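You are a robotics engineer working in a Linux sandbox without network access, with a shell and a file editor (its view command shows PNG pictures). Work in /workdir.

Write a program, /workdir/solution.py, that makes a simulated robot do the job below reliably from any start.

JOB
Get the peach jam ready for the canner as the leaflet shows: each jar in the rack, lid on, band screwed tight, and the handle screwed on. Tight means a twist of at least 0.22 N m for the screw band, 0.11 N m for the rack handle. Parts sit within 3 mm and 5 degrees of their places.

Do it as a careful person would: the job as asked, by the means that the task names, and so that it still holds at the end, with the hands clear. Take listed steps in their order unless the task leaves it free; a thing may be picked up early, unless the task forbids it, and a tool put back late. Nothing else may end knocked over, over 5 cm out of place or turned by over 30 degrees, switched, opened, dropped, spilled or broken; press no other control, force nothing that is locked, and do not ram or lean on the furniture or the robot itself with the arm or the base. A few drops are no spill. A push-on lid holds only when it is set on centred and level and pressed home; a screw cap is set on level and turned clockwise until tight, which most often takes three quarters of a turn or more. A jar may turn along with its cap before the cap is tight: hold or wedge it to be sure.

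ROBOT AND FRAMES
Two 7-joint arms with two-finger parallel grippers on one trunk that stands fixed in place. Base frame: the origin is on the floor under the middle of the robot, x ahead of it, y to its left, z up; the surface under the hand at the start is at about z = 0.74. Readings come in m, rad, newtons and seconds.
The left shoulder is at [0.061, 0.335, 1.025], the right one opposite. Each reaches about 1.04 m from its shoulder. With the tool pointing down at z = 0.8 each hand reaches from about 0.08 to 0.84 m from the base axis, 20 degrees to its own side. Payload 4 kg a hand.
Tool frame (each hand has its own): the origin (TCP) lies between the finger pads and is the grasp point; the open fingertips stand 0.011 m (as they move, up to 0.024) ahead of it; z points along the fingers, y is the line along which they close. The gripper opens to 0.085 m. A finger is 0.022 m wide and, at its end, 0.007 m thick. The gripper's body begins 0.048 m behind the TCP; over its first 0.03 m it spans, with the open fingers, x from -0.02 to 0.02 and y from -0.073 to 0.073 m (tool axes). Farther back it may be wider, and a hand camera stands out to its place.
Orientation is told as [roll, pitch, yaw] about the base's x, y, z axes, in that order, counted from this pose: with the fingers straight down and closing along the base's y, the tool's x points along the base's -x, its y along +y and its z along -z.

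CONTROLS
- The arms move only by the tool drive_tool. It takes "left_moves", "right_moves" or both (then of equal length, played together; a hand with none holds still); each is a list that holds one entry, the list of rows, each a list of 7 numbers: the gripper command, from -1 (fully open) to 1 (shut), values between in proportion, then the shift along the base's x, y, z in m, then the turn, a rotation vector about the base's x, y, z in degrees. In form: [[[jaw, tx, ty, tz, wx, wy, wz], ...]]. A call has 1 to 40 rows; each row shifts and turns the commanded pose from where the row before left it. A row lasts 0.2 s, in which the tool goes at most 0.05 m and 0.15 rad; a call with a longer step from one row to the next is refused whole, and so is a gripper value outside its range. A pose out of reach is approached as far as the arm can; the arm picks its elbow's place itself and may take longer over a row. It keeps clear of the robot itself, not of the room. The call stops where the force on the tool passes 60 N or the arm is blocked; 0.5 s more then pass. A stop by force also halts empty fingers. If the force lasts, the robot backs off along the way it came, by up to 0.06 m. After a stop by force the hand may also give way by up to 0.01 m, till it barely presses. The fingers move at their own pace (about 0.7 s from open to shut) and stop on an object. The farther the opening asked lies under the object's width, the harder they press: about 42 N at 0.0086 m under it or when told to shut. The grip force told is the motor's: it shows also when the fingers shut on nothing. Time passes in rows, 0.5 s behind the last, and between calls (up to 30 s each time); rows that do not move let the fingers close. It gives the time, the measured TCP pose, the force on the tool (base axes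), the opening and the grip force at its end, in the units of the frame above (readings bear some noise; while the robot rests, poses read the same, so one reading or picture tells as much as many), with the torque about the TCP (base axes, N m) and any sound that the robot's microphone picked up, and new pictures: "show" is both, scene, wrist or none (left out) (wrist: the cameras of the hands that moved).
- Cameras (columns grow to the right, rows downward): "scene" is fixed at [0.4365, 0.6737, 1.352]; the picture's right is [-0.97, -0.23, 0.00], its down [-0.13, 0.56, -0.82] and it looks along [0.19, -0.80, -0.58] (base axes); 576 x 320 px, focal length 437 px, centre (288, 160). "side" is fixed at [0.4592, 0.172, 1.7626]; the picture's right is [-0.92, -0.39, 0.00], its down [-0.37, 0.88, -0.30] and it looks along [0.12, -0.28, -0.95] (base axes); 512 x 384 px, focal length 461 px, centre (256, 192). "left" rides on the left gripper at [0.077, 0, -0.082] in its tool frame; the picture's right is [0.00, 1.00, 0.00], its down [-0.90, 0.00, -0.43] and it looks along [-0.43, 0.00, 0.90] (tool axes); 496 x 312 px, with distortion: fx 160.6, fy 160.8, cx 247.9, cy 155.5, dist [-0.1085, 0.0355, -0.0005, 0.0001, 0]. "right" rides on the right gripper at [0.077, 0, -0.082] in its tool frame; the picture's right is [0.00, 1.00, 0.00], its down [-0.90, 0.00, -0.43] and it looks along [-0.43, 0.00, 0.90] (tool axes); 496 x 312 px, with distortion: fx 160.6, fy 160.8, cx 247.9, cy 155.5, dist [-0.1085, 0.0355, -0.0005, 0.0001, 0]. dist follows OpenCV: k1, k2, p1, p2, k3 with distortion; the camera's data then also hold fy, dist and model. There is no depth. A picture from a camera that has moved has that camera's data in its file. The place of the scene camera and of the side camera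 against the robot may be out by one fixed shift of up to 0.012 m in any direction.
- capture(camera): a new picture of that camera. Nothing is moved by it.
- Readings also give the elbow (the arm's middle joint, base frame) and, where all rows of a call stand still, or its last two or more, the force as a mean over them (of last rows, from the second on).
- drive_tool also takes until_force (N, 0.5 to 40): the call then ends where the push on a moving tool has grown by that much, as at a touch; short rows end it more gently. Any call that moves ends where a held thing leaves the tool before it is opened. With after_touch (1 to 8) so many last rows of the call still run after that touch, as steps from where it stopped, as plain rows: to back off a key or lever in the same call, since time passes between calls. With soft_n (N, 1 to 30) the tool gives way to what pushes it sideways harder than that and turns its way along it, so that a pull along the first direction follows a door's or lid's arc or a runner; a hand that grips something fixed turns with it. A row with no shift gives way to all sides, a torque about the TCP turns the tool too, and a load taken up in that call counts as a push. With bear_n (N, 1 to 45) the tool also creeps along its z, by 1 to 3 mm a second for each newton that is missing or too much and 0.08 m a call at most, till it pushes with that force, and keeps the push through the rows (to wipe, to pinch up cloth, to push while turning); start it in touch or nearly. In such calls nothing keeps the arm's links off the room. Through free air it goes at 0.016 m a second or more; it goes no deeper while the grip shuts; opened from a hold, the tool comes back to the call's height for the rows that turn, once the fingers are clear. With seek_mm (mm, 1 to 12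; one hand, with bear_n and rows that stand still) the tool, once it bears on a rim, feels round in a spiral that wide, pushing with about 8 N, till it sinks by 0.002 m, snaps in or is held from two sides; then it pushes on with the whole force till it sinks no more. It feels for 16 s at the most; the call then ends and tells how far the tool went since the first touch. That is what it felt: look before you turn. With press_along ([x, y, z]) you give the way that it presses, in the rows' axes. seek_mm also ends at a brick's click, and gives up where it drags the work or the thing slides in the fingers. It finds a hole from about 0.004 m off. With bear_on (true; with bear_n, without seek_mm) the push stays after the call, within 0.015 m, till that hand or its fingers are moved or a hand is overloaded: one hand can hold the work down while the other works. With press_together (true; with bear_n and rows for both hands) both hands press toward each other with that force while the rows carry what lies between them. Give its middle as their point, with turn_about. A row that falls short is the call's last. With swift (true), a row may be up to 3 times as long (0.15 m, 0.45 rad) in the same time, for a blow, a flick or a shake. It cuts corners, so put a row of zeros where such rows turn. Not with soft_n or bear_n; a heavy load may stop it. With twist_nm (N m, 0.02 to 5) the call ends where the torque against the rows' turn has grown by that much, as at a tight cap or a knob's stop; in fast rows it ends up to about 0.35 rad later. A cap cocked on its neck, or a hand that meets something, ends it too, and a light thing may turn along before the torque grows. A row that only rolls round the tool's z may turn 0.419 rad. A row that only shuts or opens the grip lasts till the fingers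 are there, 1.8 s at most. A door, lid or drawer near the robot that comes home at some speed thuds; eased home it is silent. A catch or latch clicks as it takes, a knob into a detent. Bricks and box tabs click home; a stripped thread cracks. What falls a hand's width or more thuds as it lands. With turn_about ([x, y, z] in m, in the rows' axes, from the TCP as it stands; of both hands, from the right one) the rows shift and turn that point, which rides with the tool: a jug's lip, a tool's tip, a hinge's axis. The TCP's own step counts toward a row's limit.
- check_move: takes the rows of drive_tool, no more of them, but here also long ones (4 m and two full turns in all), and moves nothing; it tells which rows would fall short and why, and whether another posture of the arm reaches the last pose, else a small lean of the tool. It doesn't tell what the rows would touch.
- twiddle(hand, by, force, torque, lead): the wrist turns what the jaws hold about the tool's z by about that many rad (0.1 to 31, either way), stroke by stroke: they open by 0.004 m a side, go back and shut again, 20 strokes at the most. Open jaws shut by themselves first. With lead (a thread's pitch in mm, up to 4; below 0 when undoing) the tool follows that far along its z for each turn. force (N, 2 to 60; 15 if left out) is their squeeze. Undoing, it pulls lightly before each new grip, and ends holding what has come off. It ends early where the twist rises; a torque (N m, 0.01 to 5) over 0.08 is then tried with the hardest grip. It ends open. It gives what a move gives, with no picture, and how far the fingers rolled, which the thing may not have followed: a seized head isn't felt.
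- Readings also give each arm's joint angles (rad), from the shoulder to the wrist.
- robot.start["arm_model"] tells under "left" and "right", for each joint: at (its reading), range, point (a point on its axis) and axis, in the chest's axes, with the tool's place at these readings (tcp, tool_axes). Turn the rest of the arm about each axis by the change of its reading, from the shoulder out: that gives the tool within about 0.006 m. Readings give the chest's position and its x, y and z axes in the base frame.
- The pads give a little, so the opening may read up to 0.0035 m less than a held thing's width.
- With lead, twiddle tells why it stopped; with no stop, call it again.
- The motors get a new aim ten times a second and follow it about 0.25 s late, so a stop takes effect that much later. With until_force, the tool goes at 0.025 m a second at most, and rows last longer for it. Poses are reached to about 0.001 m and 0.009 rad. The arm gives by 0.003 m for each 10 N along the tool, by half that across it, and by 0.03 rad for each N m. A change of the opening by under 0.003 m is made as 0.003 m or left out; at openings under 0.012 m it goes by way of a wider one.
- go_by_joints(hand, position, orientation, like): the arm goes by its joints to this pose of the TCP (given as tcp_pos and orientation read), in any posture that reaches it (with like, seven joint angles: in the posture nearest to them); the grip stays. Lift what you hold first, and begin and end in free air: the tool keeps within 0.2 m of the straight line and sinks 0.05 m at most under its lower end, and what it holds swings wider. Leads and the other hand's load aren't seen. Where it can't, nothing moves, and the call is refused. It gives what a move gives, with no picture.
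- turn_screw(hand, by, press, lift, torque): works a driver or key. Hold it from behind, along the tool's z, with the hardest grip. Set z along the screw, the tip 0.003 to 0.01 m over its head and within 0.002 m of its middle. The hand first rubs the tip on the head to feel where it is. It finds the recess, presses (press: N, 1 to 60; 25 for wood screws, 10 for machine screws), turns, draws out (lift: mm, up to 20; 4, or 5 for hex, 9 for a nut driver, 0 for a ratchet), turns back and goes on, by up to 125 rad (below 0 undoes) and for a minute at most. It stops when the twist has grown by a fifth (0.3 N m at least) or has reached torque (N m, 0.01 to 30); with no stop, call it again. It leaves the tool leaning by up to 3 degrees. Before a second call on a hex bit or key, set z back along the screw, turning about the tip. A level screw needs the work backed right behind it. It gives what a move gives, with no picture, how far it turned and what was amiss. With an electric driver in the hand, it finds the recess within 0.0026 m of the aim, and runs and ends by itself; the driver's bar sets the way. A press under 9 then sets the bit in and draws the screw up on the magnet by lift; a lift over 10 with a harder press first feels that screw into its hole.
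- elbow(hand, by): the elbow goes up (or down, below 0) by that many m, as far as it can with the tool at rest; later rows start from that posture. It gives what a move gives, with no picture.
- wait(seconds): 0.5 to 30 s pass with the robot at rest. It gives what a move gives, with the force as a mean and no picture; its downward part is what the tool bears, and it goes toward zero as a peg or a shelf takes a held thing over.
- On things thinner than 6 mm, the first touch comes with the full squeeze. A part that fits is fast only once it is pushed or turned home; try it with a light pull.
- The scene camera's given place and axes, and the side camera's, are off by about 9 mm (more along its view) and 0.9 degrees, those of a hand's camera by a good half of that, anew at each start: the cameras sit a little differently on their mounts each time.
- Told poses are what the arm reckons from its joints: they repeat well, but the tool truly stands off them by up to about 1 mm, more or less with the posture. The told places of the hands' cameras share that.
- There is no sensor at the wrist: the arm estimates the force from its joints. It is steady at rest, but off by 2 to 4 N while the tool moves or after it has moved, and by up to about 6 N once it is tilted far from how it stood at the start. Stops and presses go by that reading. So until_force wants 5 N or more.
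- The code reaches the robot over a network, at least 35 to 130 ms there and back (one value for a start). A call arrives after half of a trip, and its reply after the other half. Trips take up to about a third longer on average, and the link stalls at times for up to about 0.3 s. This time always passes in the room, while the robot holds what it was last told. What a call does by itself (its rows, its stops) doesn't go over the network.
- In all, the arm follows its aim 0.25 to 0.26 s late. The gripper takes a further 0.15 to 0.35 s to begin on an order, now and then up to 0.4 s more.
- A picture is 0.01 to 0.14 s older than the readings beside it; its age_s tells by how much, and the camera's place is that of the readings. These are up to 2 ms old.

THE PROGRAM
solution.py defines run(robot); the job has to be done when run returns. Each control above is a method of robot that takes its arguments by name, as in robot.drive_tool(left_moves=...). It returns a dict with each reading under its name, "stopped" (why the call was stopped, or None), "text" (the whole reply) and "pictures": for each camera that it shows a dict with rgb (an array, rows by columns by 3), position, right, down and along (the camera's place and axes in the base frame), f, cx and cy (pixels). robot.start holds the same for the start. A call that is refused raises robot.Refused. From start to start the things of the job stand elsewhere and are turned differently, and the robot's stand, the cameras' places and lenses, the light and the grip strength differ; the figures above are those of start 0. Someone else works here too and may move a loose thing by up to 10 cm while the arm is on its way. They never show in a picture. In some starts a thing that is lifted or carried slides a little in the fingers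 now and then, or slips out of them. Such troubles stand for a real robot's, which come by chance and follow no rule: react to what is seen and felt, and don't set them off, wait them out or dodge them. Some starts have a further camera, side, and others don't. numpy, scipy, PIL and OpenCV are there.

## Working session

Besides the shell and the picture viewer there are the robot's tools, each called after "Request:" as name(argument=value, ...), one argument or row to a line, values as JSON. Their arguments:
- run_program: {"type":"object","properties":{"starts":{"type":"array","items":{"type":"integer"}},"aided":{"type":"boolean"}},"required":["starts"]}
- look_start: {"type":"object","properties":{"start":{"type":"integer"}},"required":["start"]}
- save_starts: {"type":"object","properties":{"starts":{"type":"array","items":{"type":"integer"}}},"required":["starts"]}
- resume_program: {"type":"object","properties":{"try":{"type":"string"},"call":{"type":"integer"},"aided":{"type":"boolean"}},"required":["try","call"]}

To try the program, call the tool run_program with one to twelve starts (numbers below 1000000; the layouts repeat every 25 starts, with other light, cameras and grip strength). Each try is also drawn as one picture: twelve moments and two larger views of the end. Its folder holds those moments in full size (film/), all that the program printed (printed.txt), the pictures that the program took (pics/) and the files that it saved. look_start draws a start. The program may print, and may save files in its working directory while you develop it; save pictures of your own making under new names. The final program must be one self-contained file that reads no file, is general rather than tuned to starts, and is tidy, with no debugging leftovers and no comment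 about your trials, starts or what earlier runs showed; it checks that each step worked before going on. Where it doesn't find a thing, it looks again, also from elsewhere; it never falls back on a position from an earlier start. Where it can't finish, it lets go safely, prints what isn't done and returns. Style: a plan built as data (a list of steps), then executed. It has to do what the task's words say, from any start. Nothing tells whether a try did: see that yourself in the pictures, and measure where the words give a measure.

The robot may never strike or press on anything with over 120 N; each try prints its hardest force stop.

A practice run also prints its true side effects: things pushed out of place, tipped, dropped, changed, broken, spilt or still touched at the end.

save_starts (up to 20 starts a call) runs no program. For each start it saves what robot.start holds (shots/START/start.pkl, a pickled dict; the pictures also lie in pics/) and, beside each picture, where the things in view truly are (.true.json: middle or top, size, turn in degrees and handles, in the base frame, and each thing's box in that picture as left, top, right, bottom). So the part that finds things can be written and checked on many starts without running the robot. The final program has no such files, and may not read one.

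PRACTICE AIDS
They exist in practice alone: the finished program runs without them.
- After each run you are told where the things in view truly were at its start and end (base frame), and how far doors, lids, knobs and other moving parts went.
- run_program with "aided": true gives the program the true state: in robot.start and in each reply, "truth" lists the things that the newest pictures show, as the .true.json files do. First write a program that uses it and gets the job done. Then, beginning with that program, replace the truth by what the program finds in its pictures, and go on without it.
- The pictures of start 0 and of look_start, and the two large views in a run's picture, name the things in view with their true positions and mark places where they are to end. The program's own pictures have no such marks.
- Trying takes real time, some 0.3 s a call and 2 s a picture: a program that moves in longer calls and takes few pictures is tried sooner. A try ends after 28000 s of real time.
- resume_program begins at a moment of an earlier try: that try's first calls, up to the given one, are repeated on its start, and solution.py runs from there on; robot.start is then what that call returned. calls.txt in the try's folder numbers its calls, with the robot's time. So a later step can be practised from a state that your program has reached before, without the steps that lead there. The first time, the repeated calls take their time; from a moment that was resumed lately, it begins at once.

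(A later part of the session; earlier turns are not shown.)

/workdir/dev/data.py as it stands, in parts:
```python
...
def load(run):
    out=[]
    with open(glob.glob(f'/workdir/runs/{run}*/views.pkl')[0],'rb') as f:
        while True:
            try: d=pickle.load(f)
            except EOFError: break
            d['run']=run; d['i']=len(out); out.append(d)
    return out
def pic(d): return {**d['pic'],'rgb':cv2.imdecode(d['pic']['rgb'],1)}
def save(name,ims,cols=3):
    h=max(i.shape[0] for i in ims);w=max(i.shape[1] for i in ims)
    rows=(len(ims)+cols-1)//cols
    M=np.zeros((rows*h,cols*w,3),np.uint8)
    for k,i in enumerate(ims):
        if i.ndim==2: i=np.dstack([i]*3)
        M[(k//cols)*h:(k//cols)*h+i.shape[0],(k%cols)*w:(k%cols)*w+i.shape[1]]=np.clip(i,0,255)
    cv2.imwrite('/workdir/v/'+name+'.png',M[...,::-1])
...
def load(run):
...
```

```bash
cd /workdir && grep -n "" runs/024_start13/out.txt | sed -n '1,400p' | cut -c1-190 | awk 'NR<32 || /band down/,0' | head -150
```

```text
1:== 0 take the left hand aside call 0 t 0.0 cpu 0
2:== 1 take the right hand aside call 2 t 7.5 cpu 0
3:== 2 find the rack call 4 t 14.4 cpu 0
4:== 3 check the left hand's camera call 6 t 17.8 cpu 1
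5:== 4 check the right hand's camera call 16 t 32.7 cpu 5
6:== 5 find the parts call 27 t 55.8 cpu 8
7:     survey board [ 0.6643 -0.2514  0.753 ] leaflet True missing [0, 0, 0, 0] j[608.7 197.6] j[699.5 205.4] h[779.4 -174.2] b[595.0 -422.2] j[601.4 288.7] b[718.6 -323.3] j[691.7 296.1] b[
8:== 6 draw the rack within reach call 36 t 72.2 cpu 17
9:     rack #15 shift [2.0 1.0] 0.3 err [0.9 -0.2]
10:== 7 set the far left jar in its place call 47 t 94.3 cpu 17
11:     measure pick #17 jar 0.74 shift [-1.1 -0.5 0.0] err [-0.7 0.2 0.0] lean 0/0
12:     measure_freely pick #18 jar 0.82 shift [-0.4 -0.1 0.0] err [-1.1 0.1 0.0] lean 0/0
13:     take left [599.9 288.1 744.0] [140.   0.   0.] w 0.0561
14:     measure_freely lower #20 jar 0.78 shift [-0.3 -0.2 0.0] err [-1.5 0.6 -1.0] lean 0/0
15:     feel lower short [0.2] left [140.   0.   0.] F [ 1.8 -0.4  0.4] w 0.0561
16:     measure set_down #21 jar 0.74 shift [0.2 0.0 0.0] err [-0.8 0.6 0.0] lean 0/0
17:== 8 set the far right jar in its place call 64 t 119.6 cpu 19
18:     measure pick #22 jar 0.66 shift [-0.5 -0.0 0.0] err [-0.3 0.3 0.0] lean 0/0
19:     measure_freely pick #23 jar 0.78 shift [-0.1 0.2 0.0] err [-0.3 0.5 0.0] lean 0/0
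20:     take left [607.7 197.5 744.0] [140.  -9.   0.] w 0.0561
21:     measure_freely lower #25 jar 0.74 shift [-0.1 -0.3 0.0] err [-0.3 0.7 0.3] lean 0/0
22:     feel lower short [0.0] left [140.  -9.   0.] F [ 0.2 -0.2  1.6] w 0.0561
23:     measure set_down #26 jar 0.84 shift [-0.0 0.1 0.0] err [-0.4 0.7 0.0] lean 0/0
24:== 9 set the near left jar in its place call 84 t 147.1 cpu 21
25:     measure pick #27 jar 0.69 shift [-1.0 -0.9 0.0] err [-0.7 0.3 0.0] lean 0/0
26:     measure_freely pick #28 jar 0.90 shift [0.0 0.1 0.0] err [-0.7 0.4 0.0] lean 0/0
27:     take left [690.3 295.4 744.0] [140.   0.   0.] w 0.0561
28:     measure_freely lower #30 jar 0.83 shift [-0.6 -0.0 0.0] err [-0.5 0.3 -0.3] lean 0/1
29:     feel lower short [-0.0] left [140.  -0.  -0.] F [ 1.4 -0.4 -0.4] w 0.0561
30:     measure set_down #31 jar 0.75 shift [0.3 -0.4 0.0] err [-1.3 0.6 0.0] lean 0/0
31:== 10 set the near right jar in its place call 104 t 173.2 cpu 23
32:     measure pick #32 jar 0.70 shift [-1.0 -0.0 0.0] err [-1.2 0.4 0.0] lean 0/0
33:     measure_freely pick #33 jar 0.88 shift [-0.2 -0.2 0.0] err [-1.4 0.2 0.0] lean 0/0
34:     take left [697.6 205.2 744.0] [140.  -0.   1.] w 0.0561
35:     measure_freely lower #35 jar 0.77 shift [-0.3 -0.2 0.0] err [-0.3 0.1 0.1] lean 0/0
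36:     feel lower short [0.2] left [140.  -0.  -0.] F [ 1.9 -1.8  2.8] w 0.0561
37:     measure set_down #36 jar 0.74 shift [-0.2 -0.2 0.0] err [-1.2 0.3 0.0] lean 0/0
38:== 11 set the far left lid in its place call 124 t 199.2 cpu 25
39:     measure pick #37 lid 0.48 shift [-0.4 -0.4 0.0] err [-1.3 -0.2 0.0] lean 0/0
40:     measure_freely pick #38 lid 0.73 shift [-0.7 -1.0 0.0] err [-2.1 -1.2 0.0] lean 0/0
41:     take right [584.9 -173.2 761.0] [-170.   -9.   -0.] w 0.0501
42:     rack #39 shift [-1.0 -1.2] -0.3 err [-1.3 -0.9]
43:     measure see_seat #39 jar 0.89 shift [0.3 -0.7 0.0] err [-0.6 -1.9 0.0] lean 0/0
44:     measure_freely lower #40 lid 0.82 shift [0.2 -0.1 0.0] err [-1.3 -1.7 0.3] lean 0/0
45:     feel lower short [0.1] right [-170.  -10.    0.] F [-0.5  1.2  0.5] w 0.0501
46:     measure set_down #41 lid 0.65 shift [-0.2 -0.3 0.0] err [-1.4 -1.4 -0.0] lean 0/0
47:== 12 set the far right lid in its place call 145 t 227.2 cpu 27
48:     measure pick #42 lid 0.57 shift [-1.5 0.5 0.0] err [-1.5 -0.8 0.0] lean 0/0
49:     measure_freely pick #43 lid 0.79 shift [-0.4 -0.3 0.0] err [-1.9 -1.1 0.0] lean 0/0
50:     take right [585.1 -251.1 761.0] [-170.   -9.    0.] w 0.0501
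51:     rack #44 shift [0.1 -0.0] 0.1 err [-1.2 -0.9]
52:     measure see_seat #44 jar 0.94 shift [0.2 -0.8 0.0] err [-0.9 -1.6 0.0] lean 0/0
53:     measure_freely lower #45 lid 0.87 shift [-0.3 -0.2 0.0] err [-1.2 -1.4 0.4] lean 0/0
54:     feel lower short [0.0] right [-170.   -9.   -0.] F [0.1 0.5 0.7] w 0.0501
55:     measure set_down #46 lid 0.69 shift [0.3 0.0 0.0] err [-1.5 -1.2 -0.0] lean 0/0
56:== 13 set the near left lid in its place call 164 t 249.2 cpu 29
57:     measure pick #47 lid 0.63 shift [-0.6 0.4 0.0] err [-1.6 -1.1 0.0] lean 0/0
58:     measure_freely pick #48 lid 0.84 shift [-0.2 -0.1 0.0] err [-1.7 -1.1 0.0] lean 0/0
59:     take right [663.3 -251.1 761.0] [-170.    0.    0.] w 0.0501
60:     rack #49 shift [-0.0 -0.5] -0.1 err [-1.2 -1.4]
61:     measure see_seat #49 jar 0.96 shift [0.6 -0.4 0.0] err [-1.5 -1.5 0.0] lean 0/0
62:     measure_freely lower #50 lid 0.86 shift [0.0 -0.3 0.0] err [-0.4 -1.6 -0.0] lean 0/0
63:     feel lower short [-0.4] right [-170.   -0.   -0.] F [-0.8  1.  -0.3] w 0.0501
64:     measure set_down #51 lid 0.75 shift [-0.5 -0.0 0.0] err [-0.9 -1.4 -0.0] lean 0/0
65:== 14 set the near right lid in its place call 184 t 272.6 cpu 32
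66:     measure pick #52 lid 0.64 shift [-0.1 -0.6 0.0] err [-1.4 -1.2 0.0] lean 0/0
67:     measure_freely pick #53 lid 0.84 shift [-0.3 -0.2 0.0] err [-1.6 -1.4 0.0] lean 0/0
68:     take right [663.4 -173.4 761.0] [-170.   -0.   -0.] w 0.0501
69:     rack #54 shift [0.2 0.0] 0.0 err [-1.0 -1.4]
70:     measure see_seat #54 jar 0.96 shift [0.4 -0.6 0.0] err [-1.7 -1.7 0.0] lean 0/0
71:     measure_freely lower #55 lid 0.83 shift [0.4 -0.2 0.0] err [-1.3 -1.5 -0.2] lean 0/0
72:     feel lower short [0.4] right [-170.   -0.    0.] F [-1.1  3.2  0.8] w 0.0501
73:     measure set_down #56 lid 0.74 shift [-0.4 -0.2 0.0] err [-1.0 -1.3 -0.0] lean 0/0
74:== 15 set the far left band on its jar call 202 t 292.3 cpu 33
75:     measure pick #57 band 0.93 shift [0.2 0.1 0.0] err [-0.8 -1.2 0.0] lean 0/0
76:     measure_freely pick #58 band 0.82 shift [-0.0 -0.1 0.0] err [-0.9 -1.3 0.0] lean 0/0
77:     take right [595.1 -422.3 740.0] [-130.   -9.    0.] w 0.0567
78:     measure see_seat #59 lid 0.75 shift [0.5 -0.6 0.0] err [-0.8 -1.9 -0.0] lean 0/0
79:     measure_freely lower #60 band 0.86 shift [0.1 -0.3 0.0] err [-0.7 -1.9 -1.0] lean 0/0
80:     feel lower short [-1.0] right [-130.   -9.   -0.] F [ 0.3 -0.6 -0.5] w 0.0567
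81:     measure set_down #61 band 0.81 shift [0.2 0.4 0.0] err [-0.5 -1.7 1.0] lean 0/0
82:== 16 screw the far left band down call 222 t 318.2 cpu 36
83:     plan_strokes left (0.0, 280.0, 60.0)
84:     measure see_band #62 band 0.80 shift [0.7 1.5 0.0] err [0.2 -0.2 1.0] lean 0/0
85:     measure see_band #62 band 0.54 shift [-5.3 2.2 0.0] err [-5.8 0.5 -6.0] lean 0/0
86:     see_band z 0.821
87:     measure see_band #63 band 0.26 NONE, prior err [-0.8 -0.2 7.0] lean 0/0
88:     measure see_band #63 band 0.77 shift [0.4 -0.3 0.0] err [-0.4 -0.6 -0.0] lean 0/0
89:     see_band z 0.814
90:== 17 set the far right band on its jar call 246 t 383.9 cpu 37
91:     measure pick #64 band 0.90 shift [0.8 0.1 0.0] err [-0.5 -1.4 0.0] lean 0/0
92:     measure_freely pick #65 band 0.87 shift [-0.4 -0.1 0.0] err [-1.0 -1.5 0.0] lean 0/0
93:     take right [719.0 -324.5 748.0] [-130.   -9.    0.] w 0.0573
94:     measure see_seat #66 lid 0.76 shift [0.4 -0.4 0.0] err [-0.3 -2.3 -0.0] lean 0/0
95:     measure_freely lower #67 band 0.91 shift [0.2 -0.2 0.0] err [-0.9 -1.7 0.3] lean 0/0
96:     feel lower short [-0.6] right [-130.   -9.    0.] F [0.6 0.2 0.5] w 0.0573
97:     measure set_down #68 band 0.82 shift [0.3 0.3 0.0] err [-0.3 -0.8 1.0] lean 0/0
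98:== 18 screw the far right band down call 266 t 415.0 cpu 39
99:     plan_strokes right (-9.0, -70.0, -240.0)
100:     measure see_band #69 band 0.67 shift [0.2 -0.0 0.0] err [-0.2 -0.8 1.0] lean 0/0
101:     measure see_band #69 band 0.61 shift [-3.0 -2.0 0.0] err [-3.3 -2.8 -6.0] lean 0/0
102:     see_band z 0.821
103:     measure see_band #70 band 0.62 shift [2.5 -1.9 0.0] err [1.3 -3.7 7.0] lean 0/0
104:     measure see_band #70 band 0.82 shift [0.3 0.7 0.0] err [-0.9 -1.1 -0.0] lean 0/0
105:     see_band z 0.814
106:== 19 set the near left band on its jar call 298 t 488.0 cpu 40
107:     measure pick #71 band 0.94 shift [0.3 0.7 0.0] err [-1.0 -1.3 0.0] lean 0/0
108:     measure_freely pick #72 band 0.91 shift [-0.5 -0.1 0.0] err [-1.5 -1.4 0.0] lean 0/0
109:     take right [738.5 -173.4 748.0] [-230.   -0.   -0.] w 0.0567
110:     rack #73 shift [-0.0 -0.2] 0.1 err [-1.2 -1.5]
111:     measure see_seat #73 lid 0.57 shift [-0.2 1.1 0.0] err [-1.9 -0.2 -0.0] lean 0/0
112:     measure_freely lower #74 band 0.84 shift [-0.6 0.3 0.0] err [-1.0 -0.4 0.2] lean 0/0
113:     feel lower short [-0.6] right [-230.   -0.   -0.] F [-0.9 -0.4 -1.1] w 0.0567
114:     measure set_down #75 band 0.88 shift [0.2 -0.5 0.0] err [-0.7 -1.2 1.0] lean 0/0
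115:== 20 screw the near left band down call 318 t 514.7 cpu 41
116:     plan_strokes right (0.0, -60.0, -280.0)
117:     measure see_band #76 band 0.80 shift [0.2 -0.3 0.0] err [-0.6 -1.5 1.0] lean 0/0
118:     measure see_band #76 band 0.65 shift [-4.6 -1.5 0.0] err [-5.3 -2.6 -6.0] lean 0/0
119:     see_band z 0.821
120:     measure see_band #77 band 0.60 shift [0.1 -3.7 0.0] err [-1.5 -5.1 7.0] lean 0/0
121:     measure see_band #77 band 0.83 shift [0.9 1.3 0.0] err [-0.6 -0.2 -0.0] lean 0/0
122:     see_band z 0.814
123:== 21 set the near right band on its jar call 341 t 575.6 cpu 42
124:     measure pick #78 band 0.80 shift [1.6 -0.0 0.0] err [0.2 -0.5 0.0] lean 0/0
125:     measure_freely pick #79 band 0.81 shift [-0.3 0.3 0.0] err [-0.1 -0.2 0.0] lean 0/0
126:     take right [742.9 -250.2 748.0] [-330.   -0.   -0.] w 0.0567
127:     rack #80 shift [1.6 0.9] -0.3 err [-0.5 -0.6]
128:     measure see_seat #80 lid 0.75 shift [0.1 -0.8 0.0] err [-0.8 -1.0 -0.0] lean 0/0
129:     measure_freely lower #81 band 0.85 shift [-0.2 0.2 0.0] err [-0.4 -0.0 0.9] lean 0/0
130:     feel lower short [-0.7] right [-310.   -0.    0.] F [ 0.5  1.4 -1.9] w 0.0567
131:     measure set_down #82 band 0.74 shift [-0.5 -0.6 0.0] err [-1.0 -1.0 1.0] lean 0/0
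132:== 22 screw the near right band down call 362 t 603.0 cpu 44
133:     plan_strokes right (0.0, -60.0, -280.0)
134:     measure see_band #83 band 0.79 shift [-0.2 -0.2 0.0] err [-1.2 -1.2 1.0] lean 0/0
135:     measure see_band #83 band 0.66 shift [-4.7 -1.5 0.0] err [-5.7 -2.4 -6.0] lean 0/0
136:     see_band z 0.821
137:     measure see_band #84 band 0.66 shift [1.1 -3.3 0.0] err [-1.2 -4.5 7.0] lean 0/0
138:     measure see_band #84 band 0.77 shift [1.9 1.0 0.0] err [-0.4 -0.1 -0.0] lean 0/0
139:     see_band z 0.814
140:== 23 lay the handle ready call 387 t 667.5 cpu 45
141:     locate_handle see_handle #85 handle  shift [1.1 -1.6 -0.0] err [0.8 2.0 -0.2] lean 91/92
142:     take right [780.0 -175.9 757.9] [-302.   19.   -0.] w 0.0069
143:     measure_held_handle see_held_handle #86 handle  shift [-1.9 -1.9 -0.7] err [-1.1 0.2 -0.6] lean 91/92
144:     feel lay_handle_down short [0.7] right [-180.   23.   -0.] F [ 0.2  0.4 -0.7] w 0.0069
145:     locate_handle see_handle #87 handle  shift [0.5 2.0 0.1] err [-0.6 0.2 -0.7] lean 87/87
146:== 24 tighten the far right band call 403 t 698.9 cpu 47
147:     plan_tightening right [-258.   44.    0.] [290.  30.   0.]
148:     twist 0.24 [0.48] F [-0.9 -0.3 -0.8] [-3.1 -0.5  0. ] band [0.702, -0.026, 0.808] tilt 0 jar [0.702, -0.026, 0.78] 159.0 rel 88.0 rack -88.0
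149:== 25 tighten the near right band call 422 t 728.5 cpu 47
150:     plan_tightening right [-264.   44.    0.] [284.  30.   0.]
```

```bash
cd /workdir && cat > dev/brief.sh <<'E'
#!/bin/bash
# brief.sh RUN FROM_STEP TO_STEP
awk -v a=$2 -v b=$3 '/^== /{n=$2} n>=a && n<=b' /workdir/runs/$1/out.txt | cut -c1-${4:-200}
E
chmod +x dev/brief.sh; dev/brief.sh 024_start13 24 28; echo; dev/brief.sh 024_start0 23 28; echo; dev/brief.sh 024_start22 23 28
```

```text
== 24 tighten the far right band call 403 t 698.9 cpu 47
     plan_tightening right [-258.   44.    0.] [290.  30.   0.]
     twist 0.24 [0.48] F [-0.9 -0.3 -0.8] [-3.1 -0.5  0. ] band [0.702, -0.026, 0.808] tilt 0 jar [0.702, -0.026, 0.78] 159.0 rel 88.0 rack -88.0
== 25 tighten the near right band call 422 t 728.5 cpu 47
     plan_tightening right [-264.   44.    0.] [284.  30.   0.]
     twist 0.06 [0.39] F [-2.6 -1.9 -2.1] [ 0.8  0.5 -1.3] band [0.618, -0.03, 0.807] tilt 0 jar [0.618, -0.03, 0.78] 155.0 rel 190.0 rack -88.0
== 26 tighten the near left band call 442 t 760.3 cpu 48
     plan_tightening left [264.  44.   0.] [-268.   30.    0.]
     twist 0.71 [0.3, 0.61] F [ 2.8 -1.4  1.6] [-2.8 -0.4 -1.3] band [0.615, 0.055, 0.807] tilt 0 jar [0.615, 0.055, 0.78] 156.0 rel 169.0 rack -88.0
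== 27 tighten the far left band call 463 t 792.9 cpu 48
     plan_tightening left [258.  44.   0.] [-274.   30.    0.]
     twist 0.62 [0.49] F [1.4 1.4 1.1] [-1.9 -0.9 -1.8] band [0.7, 0.058, 0.807] tilt 0 jar [0.7, 0.058, 0.78] 156.0 rel 78.0 rack -88.0
== 28 screw the handle on call 482 t 823.1 cpu 48
     locate_handle see_handle #89 handle  shift [-0.3 -0.5 0.1] err [-0.9 -0.5 -0.7] lean 87/87
     take right [691.0 -327.7 758.1] [-180.  -37.    0.] w 0.0069
     measure_held_handle see_held_handle #90 handle  shift [-1.6 -1.0 2.3] err [-2.8 -1.4 0.2] lean 89/87
     measure_held_handle see_held_handle #91 handle  shift [-1.6 0.1 2.1] err [-1.3 -0.2 3.1] lean 1/1
     feel mount_handle short [2.0] right [-30.  53.  -0.] F [0.4 1.8 1.9] w 0.0069
   ! 504 the right tool went since the first touch: [-0.0038, 0.0024, -0.0083]
   ! 504 stopped in row 3 (right hand): it sank and bears again, or is held from two sides; the commanded pose is now the measured one
     rack #92 shift [-2.6 3.0] 0.2 err [0.5 0.0]
     measure screw_handle #92 handle 0.75 shift [-0.5 -0.2 0.0] err [0.0 -0.2 0.0] lean 0/0
   ! 513 fingers rolled: 7.994
   ! 514 fingers rolled: 7.994
   ! 515 fingers rolled: 2.147
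   ! 515 stopped: the twist at the wrist rose to the torque asked for

== 23 lay the handle ready call 469 t 796.9 cpu 67
     locate_handle see_handle #103 handle  shift [-0.9 -0.1 0.2] err [0.1 -0.5 0.3] lean 87/87
     take right [889.9 -336.9 750.1] [-105.    3.   20.] w 0.0068
     measure_held_handle see_held_handle #104 handle  shift [1.1 -1.2 -2.1] err [-0.5 -0.9 0.5] lean 85/87
     feel lay_handle_down short [1.5] right [-180.    1.    0.] F [-0.3 -2.   2.2] w 0.0068
     locate_handle see_handle #105 handle  shift [0.1 -5.8 -0.1] err [-0.3 -0.2 -0.8] lean 87/87
== 24 tighten the far right band call 485 t 825.5 cpu 68
     plan_tightening right [-258.   44.    0.] [290.  30.   0.]
     feel reach_round short [-1.3] left [290.  30.   0.] F [-0.1 -0.6  3.4] w 0.066
     twist -0.34 [0.3, 0.67] F [-6.  -1.1  5.5] [-0.3  0.   2.2] band [0.722, -0.061, 0.807] tilt 0 jar [0.722, -0.061, 0.78] 172.0 rel 106.0 rack -91.0
== 25 tighten the near right band call 503 t 855.5 cpu 69
     plan_tightening right [-294.   44.    0.] [254.  30.   0.]
     twist -0.29 [0.43] F [-3.2 -0.4  2.1] [-2.1 -0.1  3.1] band [0.638, -0.058, 0.807] tilt 0 jar [0.638, -0.058, 0.78] 172.0 rel 145.0 rack -91.0
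== 26 tighten the near left band call 520 t 884.8 cpu 69
     plan_tightening left [264.  44.   0.] [-268.   30.    0.]
     twist -0.03 [0.8] F [ 2.9 -1.4  2.2] [-1.9 -1.5  0.6] band [0.637, 0.025, 0.808] tilt 0 jar [0.637, 0.025, 0.78] 150.0 rel 170.0 rack -91.0
== 27 tighten the far left band call 539 t 915.2 cpu 70
     plan_tightening left [270.  44.   0.] [-262.   30.    0.]
     twist 0.21 [0.48] F [-0.9  0.8  3.2] [-1.5  0.1 -0.5] band [0.721, 0.023, 0.807] tilt 0 jar [0.721, 0.023, 0.78] 151.0 rel 174.0 rack -91.0
== 28 screw the handle on call 559 t 945.5 cpu 70
     rack #106 shift [0.5 0.4] 0.1 err [-1.3 -1.1]
     locate_handle see_handle #107 handle  shift [0.3 -0.1 -0.0] err [0.0 -0.4 -0.8] lean 87/87
     take right [694.9 -375.1 757.9] [-179.  -37.   -0.] w 0.0068
     measure_held_handle see_held_handle #108 handle  shift [-1.0 -0.5 2.5] err [-1.5 -1.0 -0.1] lean 89/87
     measure_held_handle see_held_handle #109 handle  shift [-3.5 1.0 -0.5] err [-0.9 -0.9 -0.5] lean 3/2
     feel mount_handle short [-2.0] right [-30.  55.   0.] F [-2.7 -2.4  2.9] w 0.0068
   ! 578 the right tool went since the first touch: [0.0061, -0.0013, -0.0002]
     rack #110 shift [7.0 -1.6] -2.1 err [-0.3 -1.7]
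     measure screw_handle #110 handle 0.67 shift [0.3 0.2 0.0] err [0.0 -1.5 0.0] lean 0/0
   ! 588 fingers rolled: 7.994
   ! 589 fingers rolled: 7.994
   ! 590 fingers rolled: 2.67
   ! 590 stopped: the twist at the wrist rose to the torque asked for

== 23 lay the handle ready call 425 t 755.4 cpu 62
     locate_handle see_handle #96 handle  shift [0.2 -1.0 -0.4] err [-0.9 -1.3 -0.8] lean 87/87
TROUBLE call 427 no hand gets at the handle [('ready_handle', 1811)]
     right t 760.0 [ 0.698  -0.008   0.8376] [-179.8  -25.4    0.2] F [-2.2  0.3  1.8] T [-0.2   0.16 -0.24] w 0.0853 0.0 j [ 0.7  0.9  0.3  1.2 -0.   0.6 -0.5]
     survey board [ 0.6735 -0.1619  0.753 ] leaflet True missing [0, 0, 0, 0] h[689.1 -14.4]
     locate_handle see_handle #102 handle  shift [-1.5 -1.2 0.1] err [-0.8 -1.1 -0.8] lean 87/87
     feel reach_round short [2.5] right [-174.  -24.  -10.] F [-1.2 -1.5  4.2] w 0.0244
TROUBLE call 450 the fingers met something on their way round the handle [('ready_handle', 1812), ('take_handle', 1781), ('reach_round', 1407)]
     right t 800.8 [ 0.7461 -0.0137  0.7737] [-174.3  -23.6  -10.3] F [-1.2 -1.5  4.2] T [-0.16  0.15 -0.09] w 0.0244 0.7 j [ 0.4  1.1  0.1  1.1 -0.2  0.5 -0.2]
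     survey board [ 0.6724 -0.1652  0.753 ] leaflet True missing [0, 0, 0, 0] h[688.6 -13.9]
     locate_handle see_handle #108 handle  shift [-0.9 -1.5 0.1] err [-0.7 -1.0 -0.8] lean 87/87
     take right [687.7 -15.4 750.0] [-174.  -23.  -10.] w 0.0067
     measure_held_handle see_held_handle #109 handle  NONE, prior err [-2.2 -1.2 -2.7] lean 87/88
     feel lay_handle_down short [-0.2] right [-80. -24.   0.] F [-0.7 -0.3  4.5] w 0.0067
     locate_handle see_handle #110 handle  NONE, prior err [12.1 0.9 0.3] lean 87/87
     locate_handle see_handle #111 handle  NONE, prior err [12.1 0.9 0.3] lean 87/87
     locate_handle see_handle #112 handle  shift [-7.0 -1.6 -0.1] err [1.5 -1.4 0.1] lean 87/87
== 24 tighten the far right band call 484 t 862.0 cpu 76
     plan_tightening right [-264.   44.    0.] [284.  30.   0.]
     feel reach_round short [-1.3] left [284.  30.   0.] F [-3.   2.1  1.5] w 0.0664
     twist -0.04 [0.53] F [-1.9 -0.7  1.7] [-1.2  2.1  1.7] band [0.717, 0.077, 0.807] tilt 0 jar [0.717, 0.077, 0.78] 156.0 rel 175.0 rack -89.0
== 25 tighten the near right band call 501 t 890.7 cpu 77
     plan_tightening right [-306.   44.    0.] [242.  30.   0.]
     twist -0.24 [0.29, 0.31, 0.05, 0.03, 0.41] F [0.8 0.3 1.8] [-3.8  1.4  4.6] band [0.632, 0.077, 0.807] tilt 0 jar [0.632, 0.077, 0.78] 161.0 rel 168.0 rack -89.0
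== 26 tighten the near left band call 523 t 925.2 cpu 77
     plan_tightening left [282.  44.   0.] [-250.   30.    0.]
     twist -0.17 [0.48] F [-0.9 -0.2  2.3] [3.4 0.5 4.2] band [0.63, 0.16, 0.807] tilt 0 jar [0.63, 0.16, 0.78] 152.0 rel 175.0 rack -90.0
== 27 tighten the far left band call 542 t 958.8 cpu 77
     plan_tightening left [264.  44.   0.] [-268.   42.    0.]
     twist 0.14 [0.06, 0.33, 0.4] F [-0.6 -0.3  1.3] [-0.8  0.3  1.7] band [0.715, 0.16, 0.807] tilt 0 jar [0.715, 0.16, 0.78] 155.0 rel 211.0 rack -90.0
== 28 screw the handle on call 562 t 993.6 cpu 78
     locate_handle see_handle #114 handle  shift [-0.2 -0.1 0.0] err [1.6 -1.4 0.2] lean 87/87
TROUBLE call 572 the left hand does not get to its pose [('screw_handle', 1857), ('mount_handle', 1822), ('take_handle', 1781), ('reach_round', 1405)]
     left t 1018.2 [ 0.7259 -0.1389  0.799 ] [103.7 -36.8  -0.2] F [-2.   0.3  1. ] T [ 0.16 -0.2   0.24] w 0.0244 0.1 j [ 0.3  1.3 -0.6  0.7  0.   0.8  1. ]
     rack #115 shift [-1.9 0.5] 0.3 err [-0.8 -0.4]
     survey board [ 0.6722 -0.1654  0.753 ] leaflet True missing [0, 0, 0, 0] h[746.9 -230.0]
     rack #128 shift [2.1 -0.1] -0.2 err [1.3 -0.5]
     locate_handle see_handle #129 handle  shift [-0.1 1.3 0.1] err [1.8 -1.4 0.3] lean 87/87
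     take left [746.8 -228.8 758.0] [103. -36.   0.] w 0.0067
     measure_held_handle see_held_handle #130 handle  shift [-0.0 1.6 2.5] err [-0.5 -0.0 -0.8] lean 89/87
     measure_held_handle see_held_handle #131 handle  shift [-2.2 -0.8 1.0] err [-0.9 -1.1 1.2] lean 2/2
     feel mount_handle short [0.6] left [30. 54.  0.] F [-2.2  0.3  4.3] w 0.0067
   ! 627 the left tool went since the first touch: [-0.004, 0.002, -0.0084]
   ! 627 stopped in row 3 (left hand): it sank and bears again, or is held from two sides; the commanded pose is now the measured one
     rack #132 NONE
     rack #133 shift [-4.1 1.8] 0.1 err [0.1 0.3]
     measure screw_handle #133 handle 0.63 shift [0.4 -0.7 0.0] err [0.5 -0.4 0.0] lean 0/0
   ! 639 fingers rolled: 7.994
   ! 640 fingers rolled: 7.994
   ! 641 fingers rolled: 2.635
   ! 641 stopped: the twist at the wrist rose to the torque asked for
```

```bash
cd /workdir && for r in 024_start3 024_start1 024_start2 024_start0; do echo "#### $r"; grep -B4 -A1 -m3 TROUBLE runs/$r/out.txt | cut -c1-230; done
```

```text
#### 024_start3
     see_band z 0.814
== 17 set the far right band on its jar call 256 t 407.6 cpu 45
     measure pick #68 band 0.77 shift [0.1 -0.7 0.0] err [0.4 0.1 0.0] lean 0/0
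     measure_freely pick #69 band 0.13 NONE, prior err [90.4 -19.9 0.0] lean 0/0
TROUBLE call 264 the band is not between the fingers [('fill', 1537), ('pick', 1474)]
     right t 422.3 [ 0.5818 -0.2417  0.7689] [-100.2   -0.    -0.1] F [-2.1 -0.3  1.1] T [ 0.08 -0.45  0.08] w 0.0713 0.1 j [ 0.2  0.8  0.   1.5 -0.   0.8  1.3]
--
     plan_strokes right (0.0, -60.0, -280.0)
     measure see_band #84 band 0.78 shift [-0.2 0.5 0.0] err [0.7 -0.7 1.0] lean 0/0
     measure see_band #84 band 0.40 shift [-1.9 0.2 0.0] err [-1.0 -1.0 -6.0] lean 0/0
     see_band z 0.821
TROUBLE call 327 the right hand does not get to its pose [('run_down', 1612)]
     right t 543.1 [0.6276 0.0695 0.8217] [-59.7   0.2   0. ] F [-0.6  2.4  0.5] T [-0.15 -0.31 -0.19] w 0.0708 0.0 j [ 0.6  1.2 -0.2  0.6  0.2  1.4  1.4]
--
     feel lower short [4.1] right [-230.   -9.    0.] F [-0.2  1.6 -1.3] w 0.0569
     measure see_seat #103 lid 0.44 NONE, prior err [41.8 -50.5 -30.0] lean 0/1
     measure see_seat #104 lid 0.48 shift [-4.2 0.9 0.0] err [68.7 -33.9 -31.0] lean 0/1
     measure_freely lower #105 band 0.80 shift [0.2 0.0 0.0] err [-0.3 -0.2 -0.0] lean 0/0
TROUBLE call 439 the right hand does not get to its pose [('fill', 1537), ('set_down', 1518), ('lower', 1510)]
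     right t 763.5 [0.5394 0.084  0.845 ] [-230.    -9.2   -0.4] F [ 6.9 -2.4 16.6] T [ 0.09 -0.66 -0.07] w 0.0564 24.6 j [ 0.9  1.   0.2  1.  -0.   1.2 -1.6]
#### 024_start1
== 16 screw the far left band down call 239 t 344.5 cpu 41
     plan_strokes left (0.0, 280.0, 60.0)
     measure see_band #66 band 0.30 NONE, prior err [53.4 13.4 -7.0] lean 0/2
     measure see_band #66 band 0.35 NONE, prior err [53.4 13.4 -14.0] lean 0/2
TROUBLE call 242 the band is not to be seen on its jar [('run_down', 1595), ('see_band', 1587)]
     left t 353.6 [0.6676 0.0546 0.8591] [170.2   0.2   0. ] F [ 0.5 -0.9  0.3] T [0.09 0.06 0.09] w 0.0708 0.0 j [ 0.5  1.   0.4  0.8 -0.3  1.4 -0.1]
     survey board [ 0.6149 -0.2495  0.753 ] leaflet True missing [0, 0, 0, 0] b[693.7 -249.5] b[692.9 -171.5] b[614.7 -327.1] h[693.2 -327.1]
     plan_strokes left (0.0, 280.0, 60.0)
     measure see_band #74 band 0.32 NONE, prior err [51.6 13.6 -7.0] lean 0/2
     measure see_band #74 band 0.31 NONE, prior err [51.6 13.6 -14.0] lean 0/2
TROUBLE call 263 the band is not to be seen on its jar [('run_down', 1595), ('see_band', 1587)]
     left t 390.3 [0.666  0.0539 0.8584] [170.   -0.2   0. ] F [0.  0.6 1.1] T [-0.09  0.04  0.04] w 0.0713 0.0 j [ 0.6  1.   0.4  0.8 -0.3  1.4 -0.1]
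     survey board [ 0.6147 -0.2499  0.753 ] leaflet True missing [0, 0, 0, 0] b[693.4 -249.5] b[692.7 -172.1] b[614.8 -327.5] h[693.0 -327.4]
     plan_strokes left (0.0, 280.0, 60.0)
     measure see_band #80 band 0.35 NONE, prior err [51.6 13.6 -7.0] lean 0/2
     measure see_band #80 band 0.34 NONE, prior err [51.6 13.6 -14.0] lean 0/2
TROUBLE call 280 the band is not to be seen on its jar [('run_down', 1595), ('see_band', 1587)]
     left t 421.1 [0.6659 0.0544 0.8583] [169.9   0.1   0. ] F [-0.8  0.2 -1.7] T [ 0.05 -0.05  0.12] w 0.0713 0.0 j [ 0.6  1.   0.4  0.8 -0.3  1.4 -0.1]
#### 024_start2
     measure_freely lower #27 jar 0.67 shift [-0.1 -0.3 0.0] err [1.8 -4.1 6.0] lean 0/3
     feel lower short [6.9] left [120. -13.   0.] F [ 0.5 -0.4 -0.3] w 0.0556
     rack #28 shift [-2.8 4.1] -1.2 err [-0.3 -0.7]
     measure_freely lower #29 jar 0.68 shift [2.2 -6.4 5.6] err [3.5 -8.9 11.8] lean 4/2
TROUBLE call 99 the left hand does not get to its pose [('fill', 1537), ('set_down', 1518), ('lower', 1510)]
     left t 158.7 [0.7143 0.0455 0.8209] [120.4  -9.2  -0.4] F [ 1.2 -0.2  9.9] T [-0.1   0.29 -0.04] w 0.0556 32.7 j [ 0.4  1.1  0.1  0.8 -0.2  1.1  0.7]
--
     measure see_band #97 band 0.80 shift [1.3 0.6 0.0] err [-0.3 -1.2 -0.0] lean 0/0
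     see_band z 0.814
== 23 lay the handle ready call 454 t 749.3 cpu 60
     locate_handle see_handle #98 handle  shift [-1.0 1.3 -0.2] err [-0.6 -0.0 -0.5] lean 82/82
TROUBLE call 456 no hand gets at the handle [('ready_handle', 1811)]
     right t 754.7 [ 0.7493 -0.2726  0.8319] [-180.   -25.5    0.4] F [-0.3 -0.4  0.2] T [ 0.15  0.05 -0.15] w 0.0847 0.0 j [ 0.2  0.8  0.1  1.4 -0.1  0.5 -0. ]
     survey board [ 0.6645 -0.2017  0.753 ] leaflet True missing [0, 0, 0, 0] h[861.0 -306.0]
     locate_handle see_handle #104 handle  shift [-0.5 -0.2 -0.1] err [1.1 -1.0 -0.3] lean 82/82
TROUBLE call 473 no hand gets at the handle [('ready_handle', 1811)]
     right t 783.5 [ 0.7504 -0.273   0.8322] [-180.3  -25.9   -0.2] F [-0.6  0.8 -0.7] T [-0.17  0.   -0.15] w 0.0847 0.1 j [ 0.1  0.8  0.1  1.4 -0.   0.4 -0.1]
#### 024_start0
     feel lower short [0.1] left [210.  -0.   0.] F [0.2 0.7 2.6] w 0.0548
     measure set_down #36 jar 0.71 shift [-0.1 0.4 0.0] err [-2.1 -0.9 0.0] lean 0/0
== 11 set the far left lid in its place call 130 t 209.8 cpu 24
     measure pick #37 lid 0.42 NONE, prior err [-0.0 -1.5 0.0] lean 0/0
TROUBLE call 133 the lid is not where it was [('fill', 1537), ('pick', 1461)]
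     right t 218.0 [ 0.5973 -0.2894  0.8449] [-170.1   -8.9   -0.2] F [-0.8 -1.4  0.2] T [0.22 0.02 0.03] w 0.0649 0.1 j [ 0.3  0.7  0.4  1.7 -0.4  0.7  0.4]
--
     feel lower short [-0.0] right [-160.   -9.   -0.] F [ 0.4 -0.5  1.2] w 0.0504
     measure set_down #47 lid 0.73 shift [-1.1 -0.5 0.0] err [-0.7 -1.3 -0.0] lean 0/0
== 12 set the far right lid in its place call 167 t 268.9 cpu 34
     measure pick #48 lid 0.43 NONE, prior err [-0.7 -0.3 0.0] lean 0/0
TROUBLE call 169 the lid is not where it was [('fill', 1537), ('pick', 1461)]
     right t 272.0 [ 0.6051 -0.2117  0.8431] [-159.8   -9.1   -0.1] F [-1.5 -0.9  1.2] T [ 0.29 -0.06  0.  ] w 0.0651 0.1 j [ 0.4  0.7  0.3  1.6 -0.3  0.7  0.4]
--
     feel lower short [0.3] right [-170.   -1.   -0.] F [-0.4 -0.2  0.4] w 0.0504
     measure set_down #68 lid 0.73 shift [-1.4 0.1 0.0] err [0.0 -0.7 -0.0] lean 0/0
== 15 set the far left band on its jar call 242 t 369.1 cpu 48
     measure pick #69 band 0.15 NONE, prior err [6.8 28.5 0.0] lean 0/0
TROUBLE call 244 the band is not where it was [('fill', 1537), ('pick', 1461)]
     right t 372.8 [ 0.4977 -0.3542  0.8278] [-169.8   -8.9    0.2] F [ 0.6 -0.1 -0.9] T [0.08 0.33 0.  ] w 0.0713 0.1 j [ 0.1  0.5  0.2  2.  -0.3  0.5  0.5]
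```

```bash
cd /workdir && dev/brief.sh 024_start3 17 17 170 | head -22; dev/brief.sh 024_start3 21 21 170 | head -22; echo ------; dev/brief.sh 024_start1 11 15 150; echo -----; dev/brief.sh 024_start2 7 8 150
```

```text
== 17 set the far right band on its jar call 256 t 407.6 cpu 45
     measure pick #68 band 0.77 shift [0.1 -0.7 0.0] err [0.4 0.1 0.0] lean 0/0
     measure_freely pick #69 band 0.13 NONE, prior err [90.4 -19.9 0.0] lean 0/0
TROUBLE call 264 the band is not between the fingers [('fill', 1537), ('pick', 1474)]
     right t 422.3 [ 0.5818 -0.2417  0.7689] [-100.2   -0.    -0.1] F [-2.1 -0.3  1.1] T [ 0.08 -0.45  0.08] w 0.0713 0.1 j [ 0.2  0.8  0.   1.5 -0.   0.8  1.3]
     survey board [ 0.5655 -0.1505  0.753 ] leaflet True missing [0, 0, 0, 0] h[702.3 -288.9] b[644.1 -147.5] b[643.7 -70.1] b[491.8 -221.4]
     measure pick #79 band 0.87 shift [-0.6 -0.6 0.0] err [0.2 0.0 0.0] lean 0/0
     measure_freely pick #80 band 0.84 shift [0.8 -0.3 0.0] err [1.0 -0.2 0.0] lean 0/0
     take right [492.0 -222.2 748.0] [-220.   -0.    0.] w 0.0571
     measure see_seat #81 lid 0.55 shift [0.4 0.7 0.0] err [0.1 1.0 -0.0] lean 0/0
     measure_freely lower #82 band 0.80 shift [-0.3 0.3 0.0] err [0.7 0.1 0.8] lean 0/0
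     feel lower short [-0.1] right [-220.   -0.    0.] F [-3.3 -1.  -0.6] w 0.0571
     measure set_down #83 band 0.75 shift [0.3 -0.1 0.0] err [0.9 -1.2 1.0] lean 0/0
== 21 set the near right band on its jar call 412 t 728.7 cpu 69
     measure pick #99 band 0.85 shift [-0.7 -0.2 0.0] err [0.3 -0.4 0.0] lean 0/0
     measure_freely pick #100 band 0.83 shift [-0.2 0.2 0.0] err [0.1 -0.2 0.0] lean 0/0
     take right [643.1 -72.2 748.0] [-230.   -9.    0.] w 0.0569
     measure see_seat #101 lid 0.53 shift [-0.4 0.7 0.0] err [0.0 0.6 -0.0] lean 0/0
     measure_freely lower #102 band 0.69 shift [-0.1 -0.2 0.0] err [0.3 -0.7 -0.6] lean 0/0
     feel lower short [4.1] right [-230.   -9.    0.] F [-0.2  1.6 -1.3] w 0.0569
     measure see_seat #103 lid 0.44 NONE, prior err [41.8 -50.5 -30.0] lean 0/1
     measure see_seat #104 lid 0.48 shift [-4.2 0.9 0.0] err [68.7 -33.9 -31.0] lean 0/1
     measure_freely lower #105 band 0.80 shift [0.2 0.0 0.0] err [-0.3 -0.2 -0.0] lean 0/0
TROUBLE call 439 the right hand does not get to its pose [('fill', 1537), ('set_down', 1518), ('lower', 1510)]
     right t 763.5 [0.5394 0.084  0.845 ] [-230.    -9.2   -0.4] F [ 6.9 -2.4 16.6] T [ 0.09 -0.66 -0.07] w 0.0564 24.6 j [ 0.9  1.   0.2  1.  -0.   1.2 -1.6]
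     feel put_back short [21.0] right [-229.   -9.    0.] F [-1.3  0.7  1. ] w 0.0557
     rack #106 shift [-5.4 0.1] -1.1 err [-0.4 1.0]
     survey board [ 0.5656 -0.1514  0.753 ] leaflet True missing [0, 0, 1, 0] h[706.1 -282.4]
TROUBLE call 486 no band is to be seen [('fill', 1537), ('pick', 1454)]
     left t 849.1 [0.4922 0.4596 0.9597] [180.   -7.7   0. ] F [-0.2  1.4 -0.8] T [-0.04  0.07 -0.08] w 0.0852 0.0 j [-0.   0.3  0.4  1.8 -0.2  0.9  0.5]
     survey board [ 0.5664 -0.1506  0.753 ] leaflet True missing [0, 0, 1, 0] h[702.8 -288.9]
TROUBLE call 524 no band is to be seen [('fill', 1537), ('pick', 1454)]
     left t 920.0 [0.4922 0.4599 0.96  ] [179.9  -7.9  -0.1] F [-0.2  0.   0.1] T [ 0.1  -0.06 -0.03] w 0.0852 0.0 j [ 0.1  0.4  0.6  1.8 -0.3  1.   0.6]
     survey board [ 0.5654 -0.1506  0.753 ] leaflet True missing [0, 0, 1, 0] h[701.9 -290.1]
TROUBLE call 562 no band is to be seen [('fill', 1537), ('pick', 1454)]
------
== 11 set the far left lid in its place call 140 t 223.1 cpu 29
     measure pick #41 lid 0.59 shift [-0.2 -0.0 0.0] err [-0.4 0.9 0.0] lean 0/0
     measure_freely pick #42 lid 0.76 shift [0.4 -1.0 0.0] err [-0.0 -0.1 0.0] lean 0/0
     take right [537.0 -250.1 761.0] [-170.   -9.   -0.] w 0.0499
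     measure see_seat #43 jar 0.83 shift [-0.1 -0.2 0.0] err [-0.1 -0.4 0.0] lean 0/0
     measure_freely lower #44 lid 0.82 shift [-0.1 -0.2 0.0] err [-0.1 0.0 -0.1] lean 0/0
     feel lower short [-0.1] right [-170.   -9.    0.] F [-0.2  1.9  0.4] w 0.0499
     measure set_down #45 lid 0.69 shift [0.3 -0.2 0.0] err [-0.8 -0.2 -0.0] lean 0/0
== 12 set the far right lid in its place call 160 t 251.3 cpu 32
     measure pick #46 lid 0.57 shift [-0.3 0.5 0.0] err [-0.1 0.4 0.0] lean 0/0
     measure_freely pick #47 lid 0.64 shift [0.3 -0.5 0.0] err [0.2 -0.1 0.0] lean 0/0
     take right [537.2 -172.1 761.0] [-170.    0.   -0.] w 0.0499
     measure see_seat #48 jar 0.90 shift [-0.1 0.5 0.0] err [-0.3 0.1 0.0] lean 0/0
     measure_freely lower #49 lid 0.88 shift [-0.5 -0.6 0.0] err [0.4 0.0 0.3] lean 0/0
     feel lower short [0.1] right [-170.    0.   -0.] F [ 0.7  1.8 -0.3] w 0.0499
     measure set_down #50 lid 0.70 shift [-0.2 0.0 0.0] err [-0.3 -0.6 -0.0] lean 0/0
== 13 set the near left lid in its place call 180 t 273.9 cpu 34
     measure pick #51 lid 0.49 shift [0.4 0.2 0.0] err [-0.0 0.5 0.0] lean 0/0
     measure_freely pick #52 lid 0.81 shift [-0.1 -1.1 -0.8] err [-0.0 -0.5 -0.8] lean 2/0
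     take right [614.9 -172.5 761.0] [-170.    0.    0.] w 0.0499
     measure see_seat #53 jar 0.94 shift [0.1 0.1 0.0] err [-0.0 -0.5 0.0] lean 0/0
     measure_freely lower #54 lid 0.66 shift [-0.1 -0.6 0.0] err [-0.5 -0.6 -0.3] lean 0/0
     feel lower short [-0.3] right [-170.   -0.   -0.] F [-0.5 -0.1  1.5] w 0.0499
     measure set_down #55 lid 0.82 shift [-0.8 0.7 0.0] err [-0.4 0.1 -0.0] lean 0/0
== 14 set the near right lid in its place call 200 t 295.6 cpu 36
     measure pick #56 lid 0.61 shift [0.1 0.4 0.0] err [0.3 0.5 0.0] lean 0/0
     measure_freely pick #57 lid 0.71 shift [0.1 -0.4 0.0] err [0.3 0.1 0.0] lean 0/0
     take right [615.3 -249.9 761.0] [-180.    0.    0.] w 0.0508
     measure see_seat #58 jar 0.88 shift [-0.2 -0.2 0.0] err [-0.8 -0.1 0.0] lean 0/0
     measure_freely lower #59 lid 0.80 shift [-0.6 -0.5 -0.7] err [-0.0 -1.0 -0.8] lean 2/0
     feel lower short [-0.2] right [-180.   -1.   -0.] F [0.1 0.8 1.4] w 0.0508
     measure set_down #60 lid 0.74 shift [-0.8 0.0 0.0] err [-1.4 0.3 -0.0] lean 0/0
== 15 set the far left band on its jar call 220 t 318.5 cpu 39
     measure pick #61 band 0.92 shift [0.5 -0.6 0.0] err [0.6 0.2 0.0] lean 0/0
     measure_freely pick #62 band 0.92 shift [-0.2 -0.0 0.0] err [0.4 0.2 0.0] lean 0/0
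     take right [529.4 -431.8 740.0] [-180.   -9.    0.] w 0.0563
     measure see_seat #63 lid 0.53 shift [0.1 0.2 0.0] err [-0.9 -0.0 -0.0] lean 0/0
     measure_freely lower #64 band 0.88 shift [0.1 -0.6 0.0] err [-0.1 -0.9 -0.8] lean 0/0
     feel lower short [-2.7] right [-180.   -9.    0.] F [1.2 2.3 0.6] w 0.0563
     measure set_down #65 band 0.24 NONE, prior err [53.4 13.4 -7.0] lean 0/2
-----
== 7 set the far left jar in its place call 48 t 94.7 cpu 18
     measure pick #17 jar 0.55 shift [-0.5 0.8 0.0] err [-0.6 0.1 0.0] lean 0/0
     measure_freely pick #18 jar 0.78 shift [0.3 0.3 0.0] err [-0.3 0.4 0.0] lean 0/0
     take left [597.7 256.4 744.0] [140.  -0.  -0.] w 0.0556
     measure_freely lower #20 jar 0.71 shift [-0.1 0.1 0.0] err [-0.6 -0.5 -0.3] lean 0/0
     feel lower short [0.1] left [140.  -0.   0.] F [ 0.   0.9 -1.6] w 0.0556
     measure set_down #21 jar 0.75 shift [0.2 -0.1 0.0] err [0.2 -0.3 0.0] lean 0/0
== 8 set the far right jar in its place call 65 t 116.7 cpu 20
     measure pick #22 jar 0.64 shift [-0.5 -0.9 0.0] err [-1.2 -0.4 0.0] lean 0/0
     measure_freely pick #23 jar 0.59 shift [0.6 0.3 0.0] err [-0.7 -0.0 0.0] lean 0/0
     take left [599.3 347.0 744.0] [140.  -9.   1.] w 0.0556
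     measure_freely lower #25 jar 0.80 shift [2.0 -2.5 5.8] err [2.4 -4.2 5.6] lean 4/1
     feel lower short [7.1] left [130. -13.  -0.] F [-0.2  0.9  0.7] w 0.0556
     rack #26 shift [-2.1 2.8] -0.5 err [0.4 -0.7]
     measure_freely lower #27 jar 0.67 shift [-0.1 -0.3 0.0] err [1.8 -4.1 6.0] lean 0/3
     feel lower short [6.9] left [120. -13.   0.] F [ 0.5 -0.4 -0.3] w 0.0556
     rack #28 shift [-2.8 4.1] -1.2 err [-0.3 -0.7]
     measure_freely lower #29 jar 0.68 shift [2.2 -6.4 5.6] err [3.5 -8.9 11.8] lean 4/2
TROUBLE call 99 the left hand does not get to its pose [('fill', 1537), ('set_down', 1518), ('lower', 1510)]
     left t 158.7 [0.7143 0.0455 0.8209] [120.4  -9.2  -0.4] F [ 1.2 -0.2  9.9] T [-0.1   0.29 -0.04] w 0.0556 32.7 j [ 0.4  1.1  0.1  0.8 -0.2  1.1  
     feel put_back short [1.5] left [140.  -9.   1.] F [-0.8  0.9 -2.9] w 0.0553
     survey board [ 0.6648 -0.2017  0.753 ] leaflet True missing [0, 0, 0, 0] h[861.2 -306.7] b[664.9 -278.1] b[511.1 -310.6] j[688.8 254.0] b[743.2 -
     measure pick #35 jar 0.47 shift [-0.3 -0.9 0.0] err [-0.1 0.1 0.0] lean 0/0
     measure_freely pick #36 jar 0.62 shift [0.4 0.0 0.0] err [0.3 0.1 0.0] lean 0/0
     take left [599.3 345.1 744.0] [170.  -9.   0.] w 0.0556
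     measure_freely lower #38 jar 0.69 shift [0.1 0.1 0.0] err [-0.2 0.3 0.2] lean 0/0
     feel lower short [0.8] left [190.  -9.  -0.] F [0.  0.7 0. ] w 0.0553
     measure set_down #39 jar 0.48 shift [-0.1 -0.1 0.0] err [-0.3 -0.3 0.0] lean 0/0
```

```bash
cd /workdir && cat > dev/sheet.py <<'E'
from data import *
import sys
ims=[]
for spec in sys.argv[1:]:
    r,ids=spec.split(':'); D=load(r)
    for i in ids.split(','):
        d=D[int(i)]; im=pic(d)['rgb'][40:280,118:378]; im=cv2.resize(im,None,fx=1.5,fy=1.5,interpolation=cv2.INTER_CUBIC)
        cv2.putText(im,f"{r[4:]} #{i} {d['tag'].split('<')[0]}",(4,14),0,0.5,(0,255,0),1); ims.append(im)
save('a',ims,3)
E
cd dev && python3 sheet.py 024_start1:63,64,65 024_start3:102,103,105 024_start2:23,25,27; grep -n "" ../runs/024_start1/calls.txt | sed -n 232,241p;  grep -n "" ../runs/024_start3/calls.txt | sed -n 424,434p
```

```text
232:232 336.8 s drive_tool
233:233 336.9 s capture
234:234 337.9 s drive_tool
235:235 340.0 s drive_tool
236:236 342.2 s drive_tool
237:237 343.2 s drive_tool
238:238 343.3 s capture
239:239 344.5 s drive_tool
240:240 349.0 s drive_tool
241:241 353.6 s drive_tool
424:424 746.6 s drive_tool
425:425 746.7 s capture
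426:426 748.4 s drive_tool
427:427 749.2 s drive_tool
428:428 751.1 s drive_tool
429:429 752.6 s drive_tool
430:430 754.1 s drive_tool
431:431 755.8 s drive_tool
432:432 755.9 s capture
433:433 758.6 s drive_tool
434:434 758.8 s capture
```

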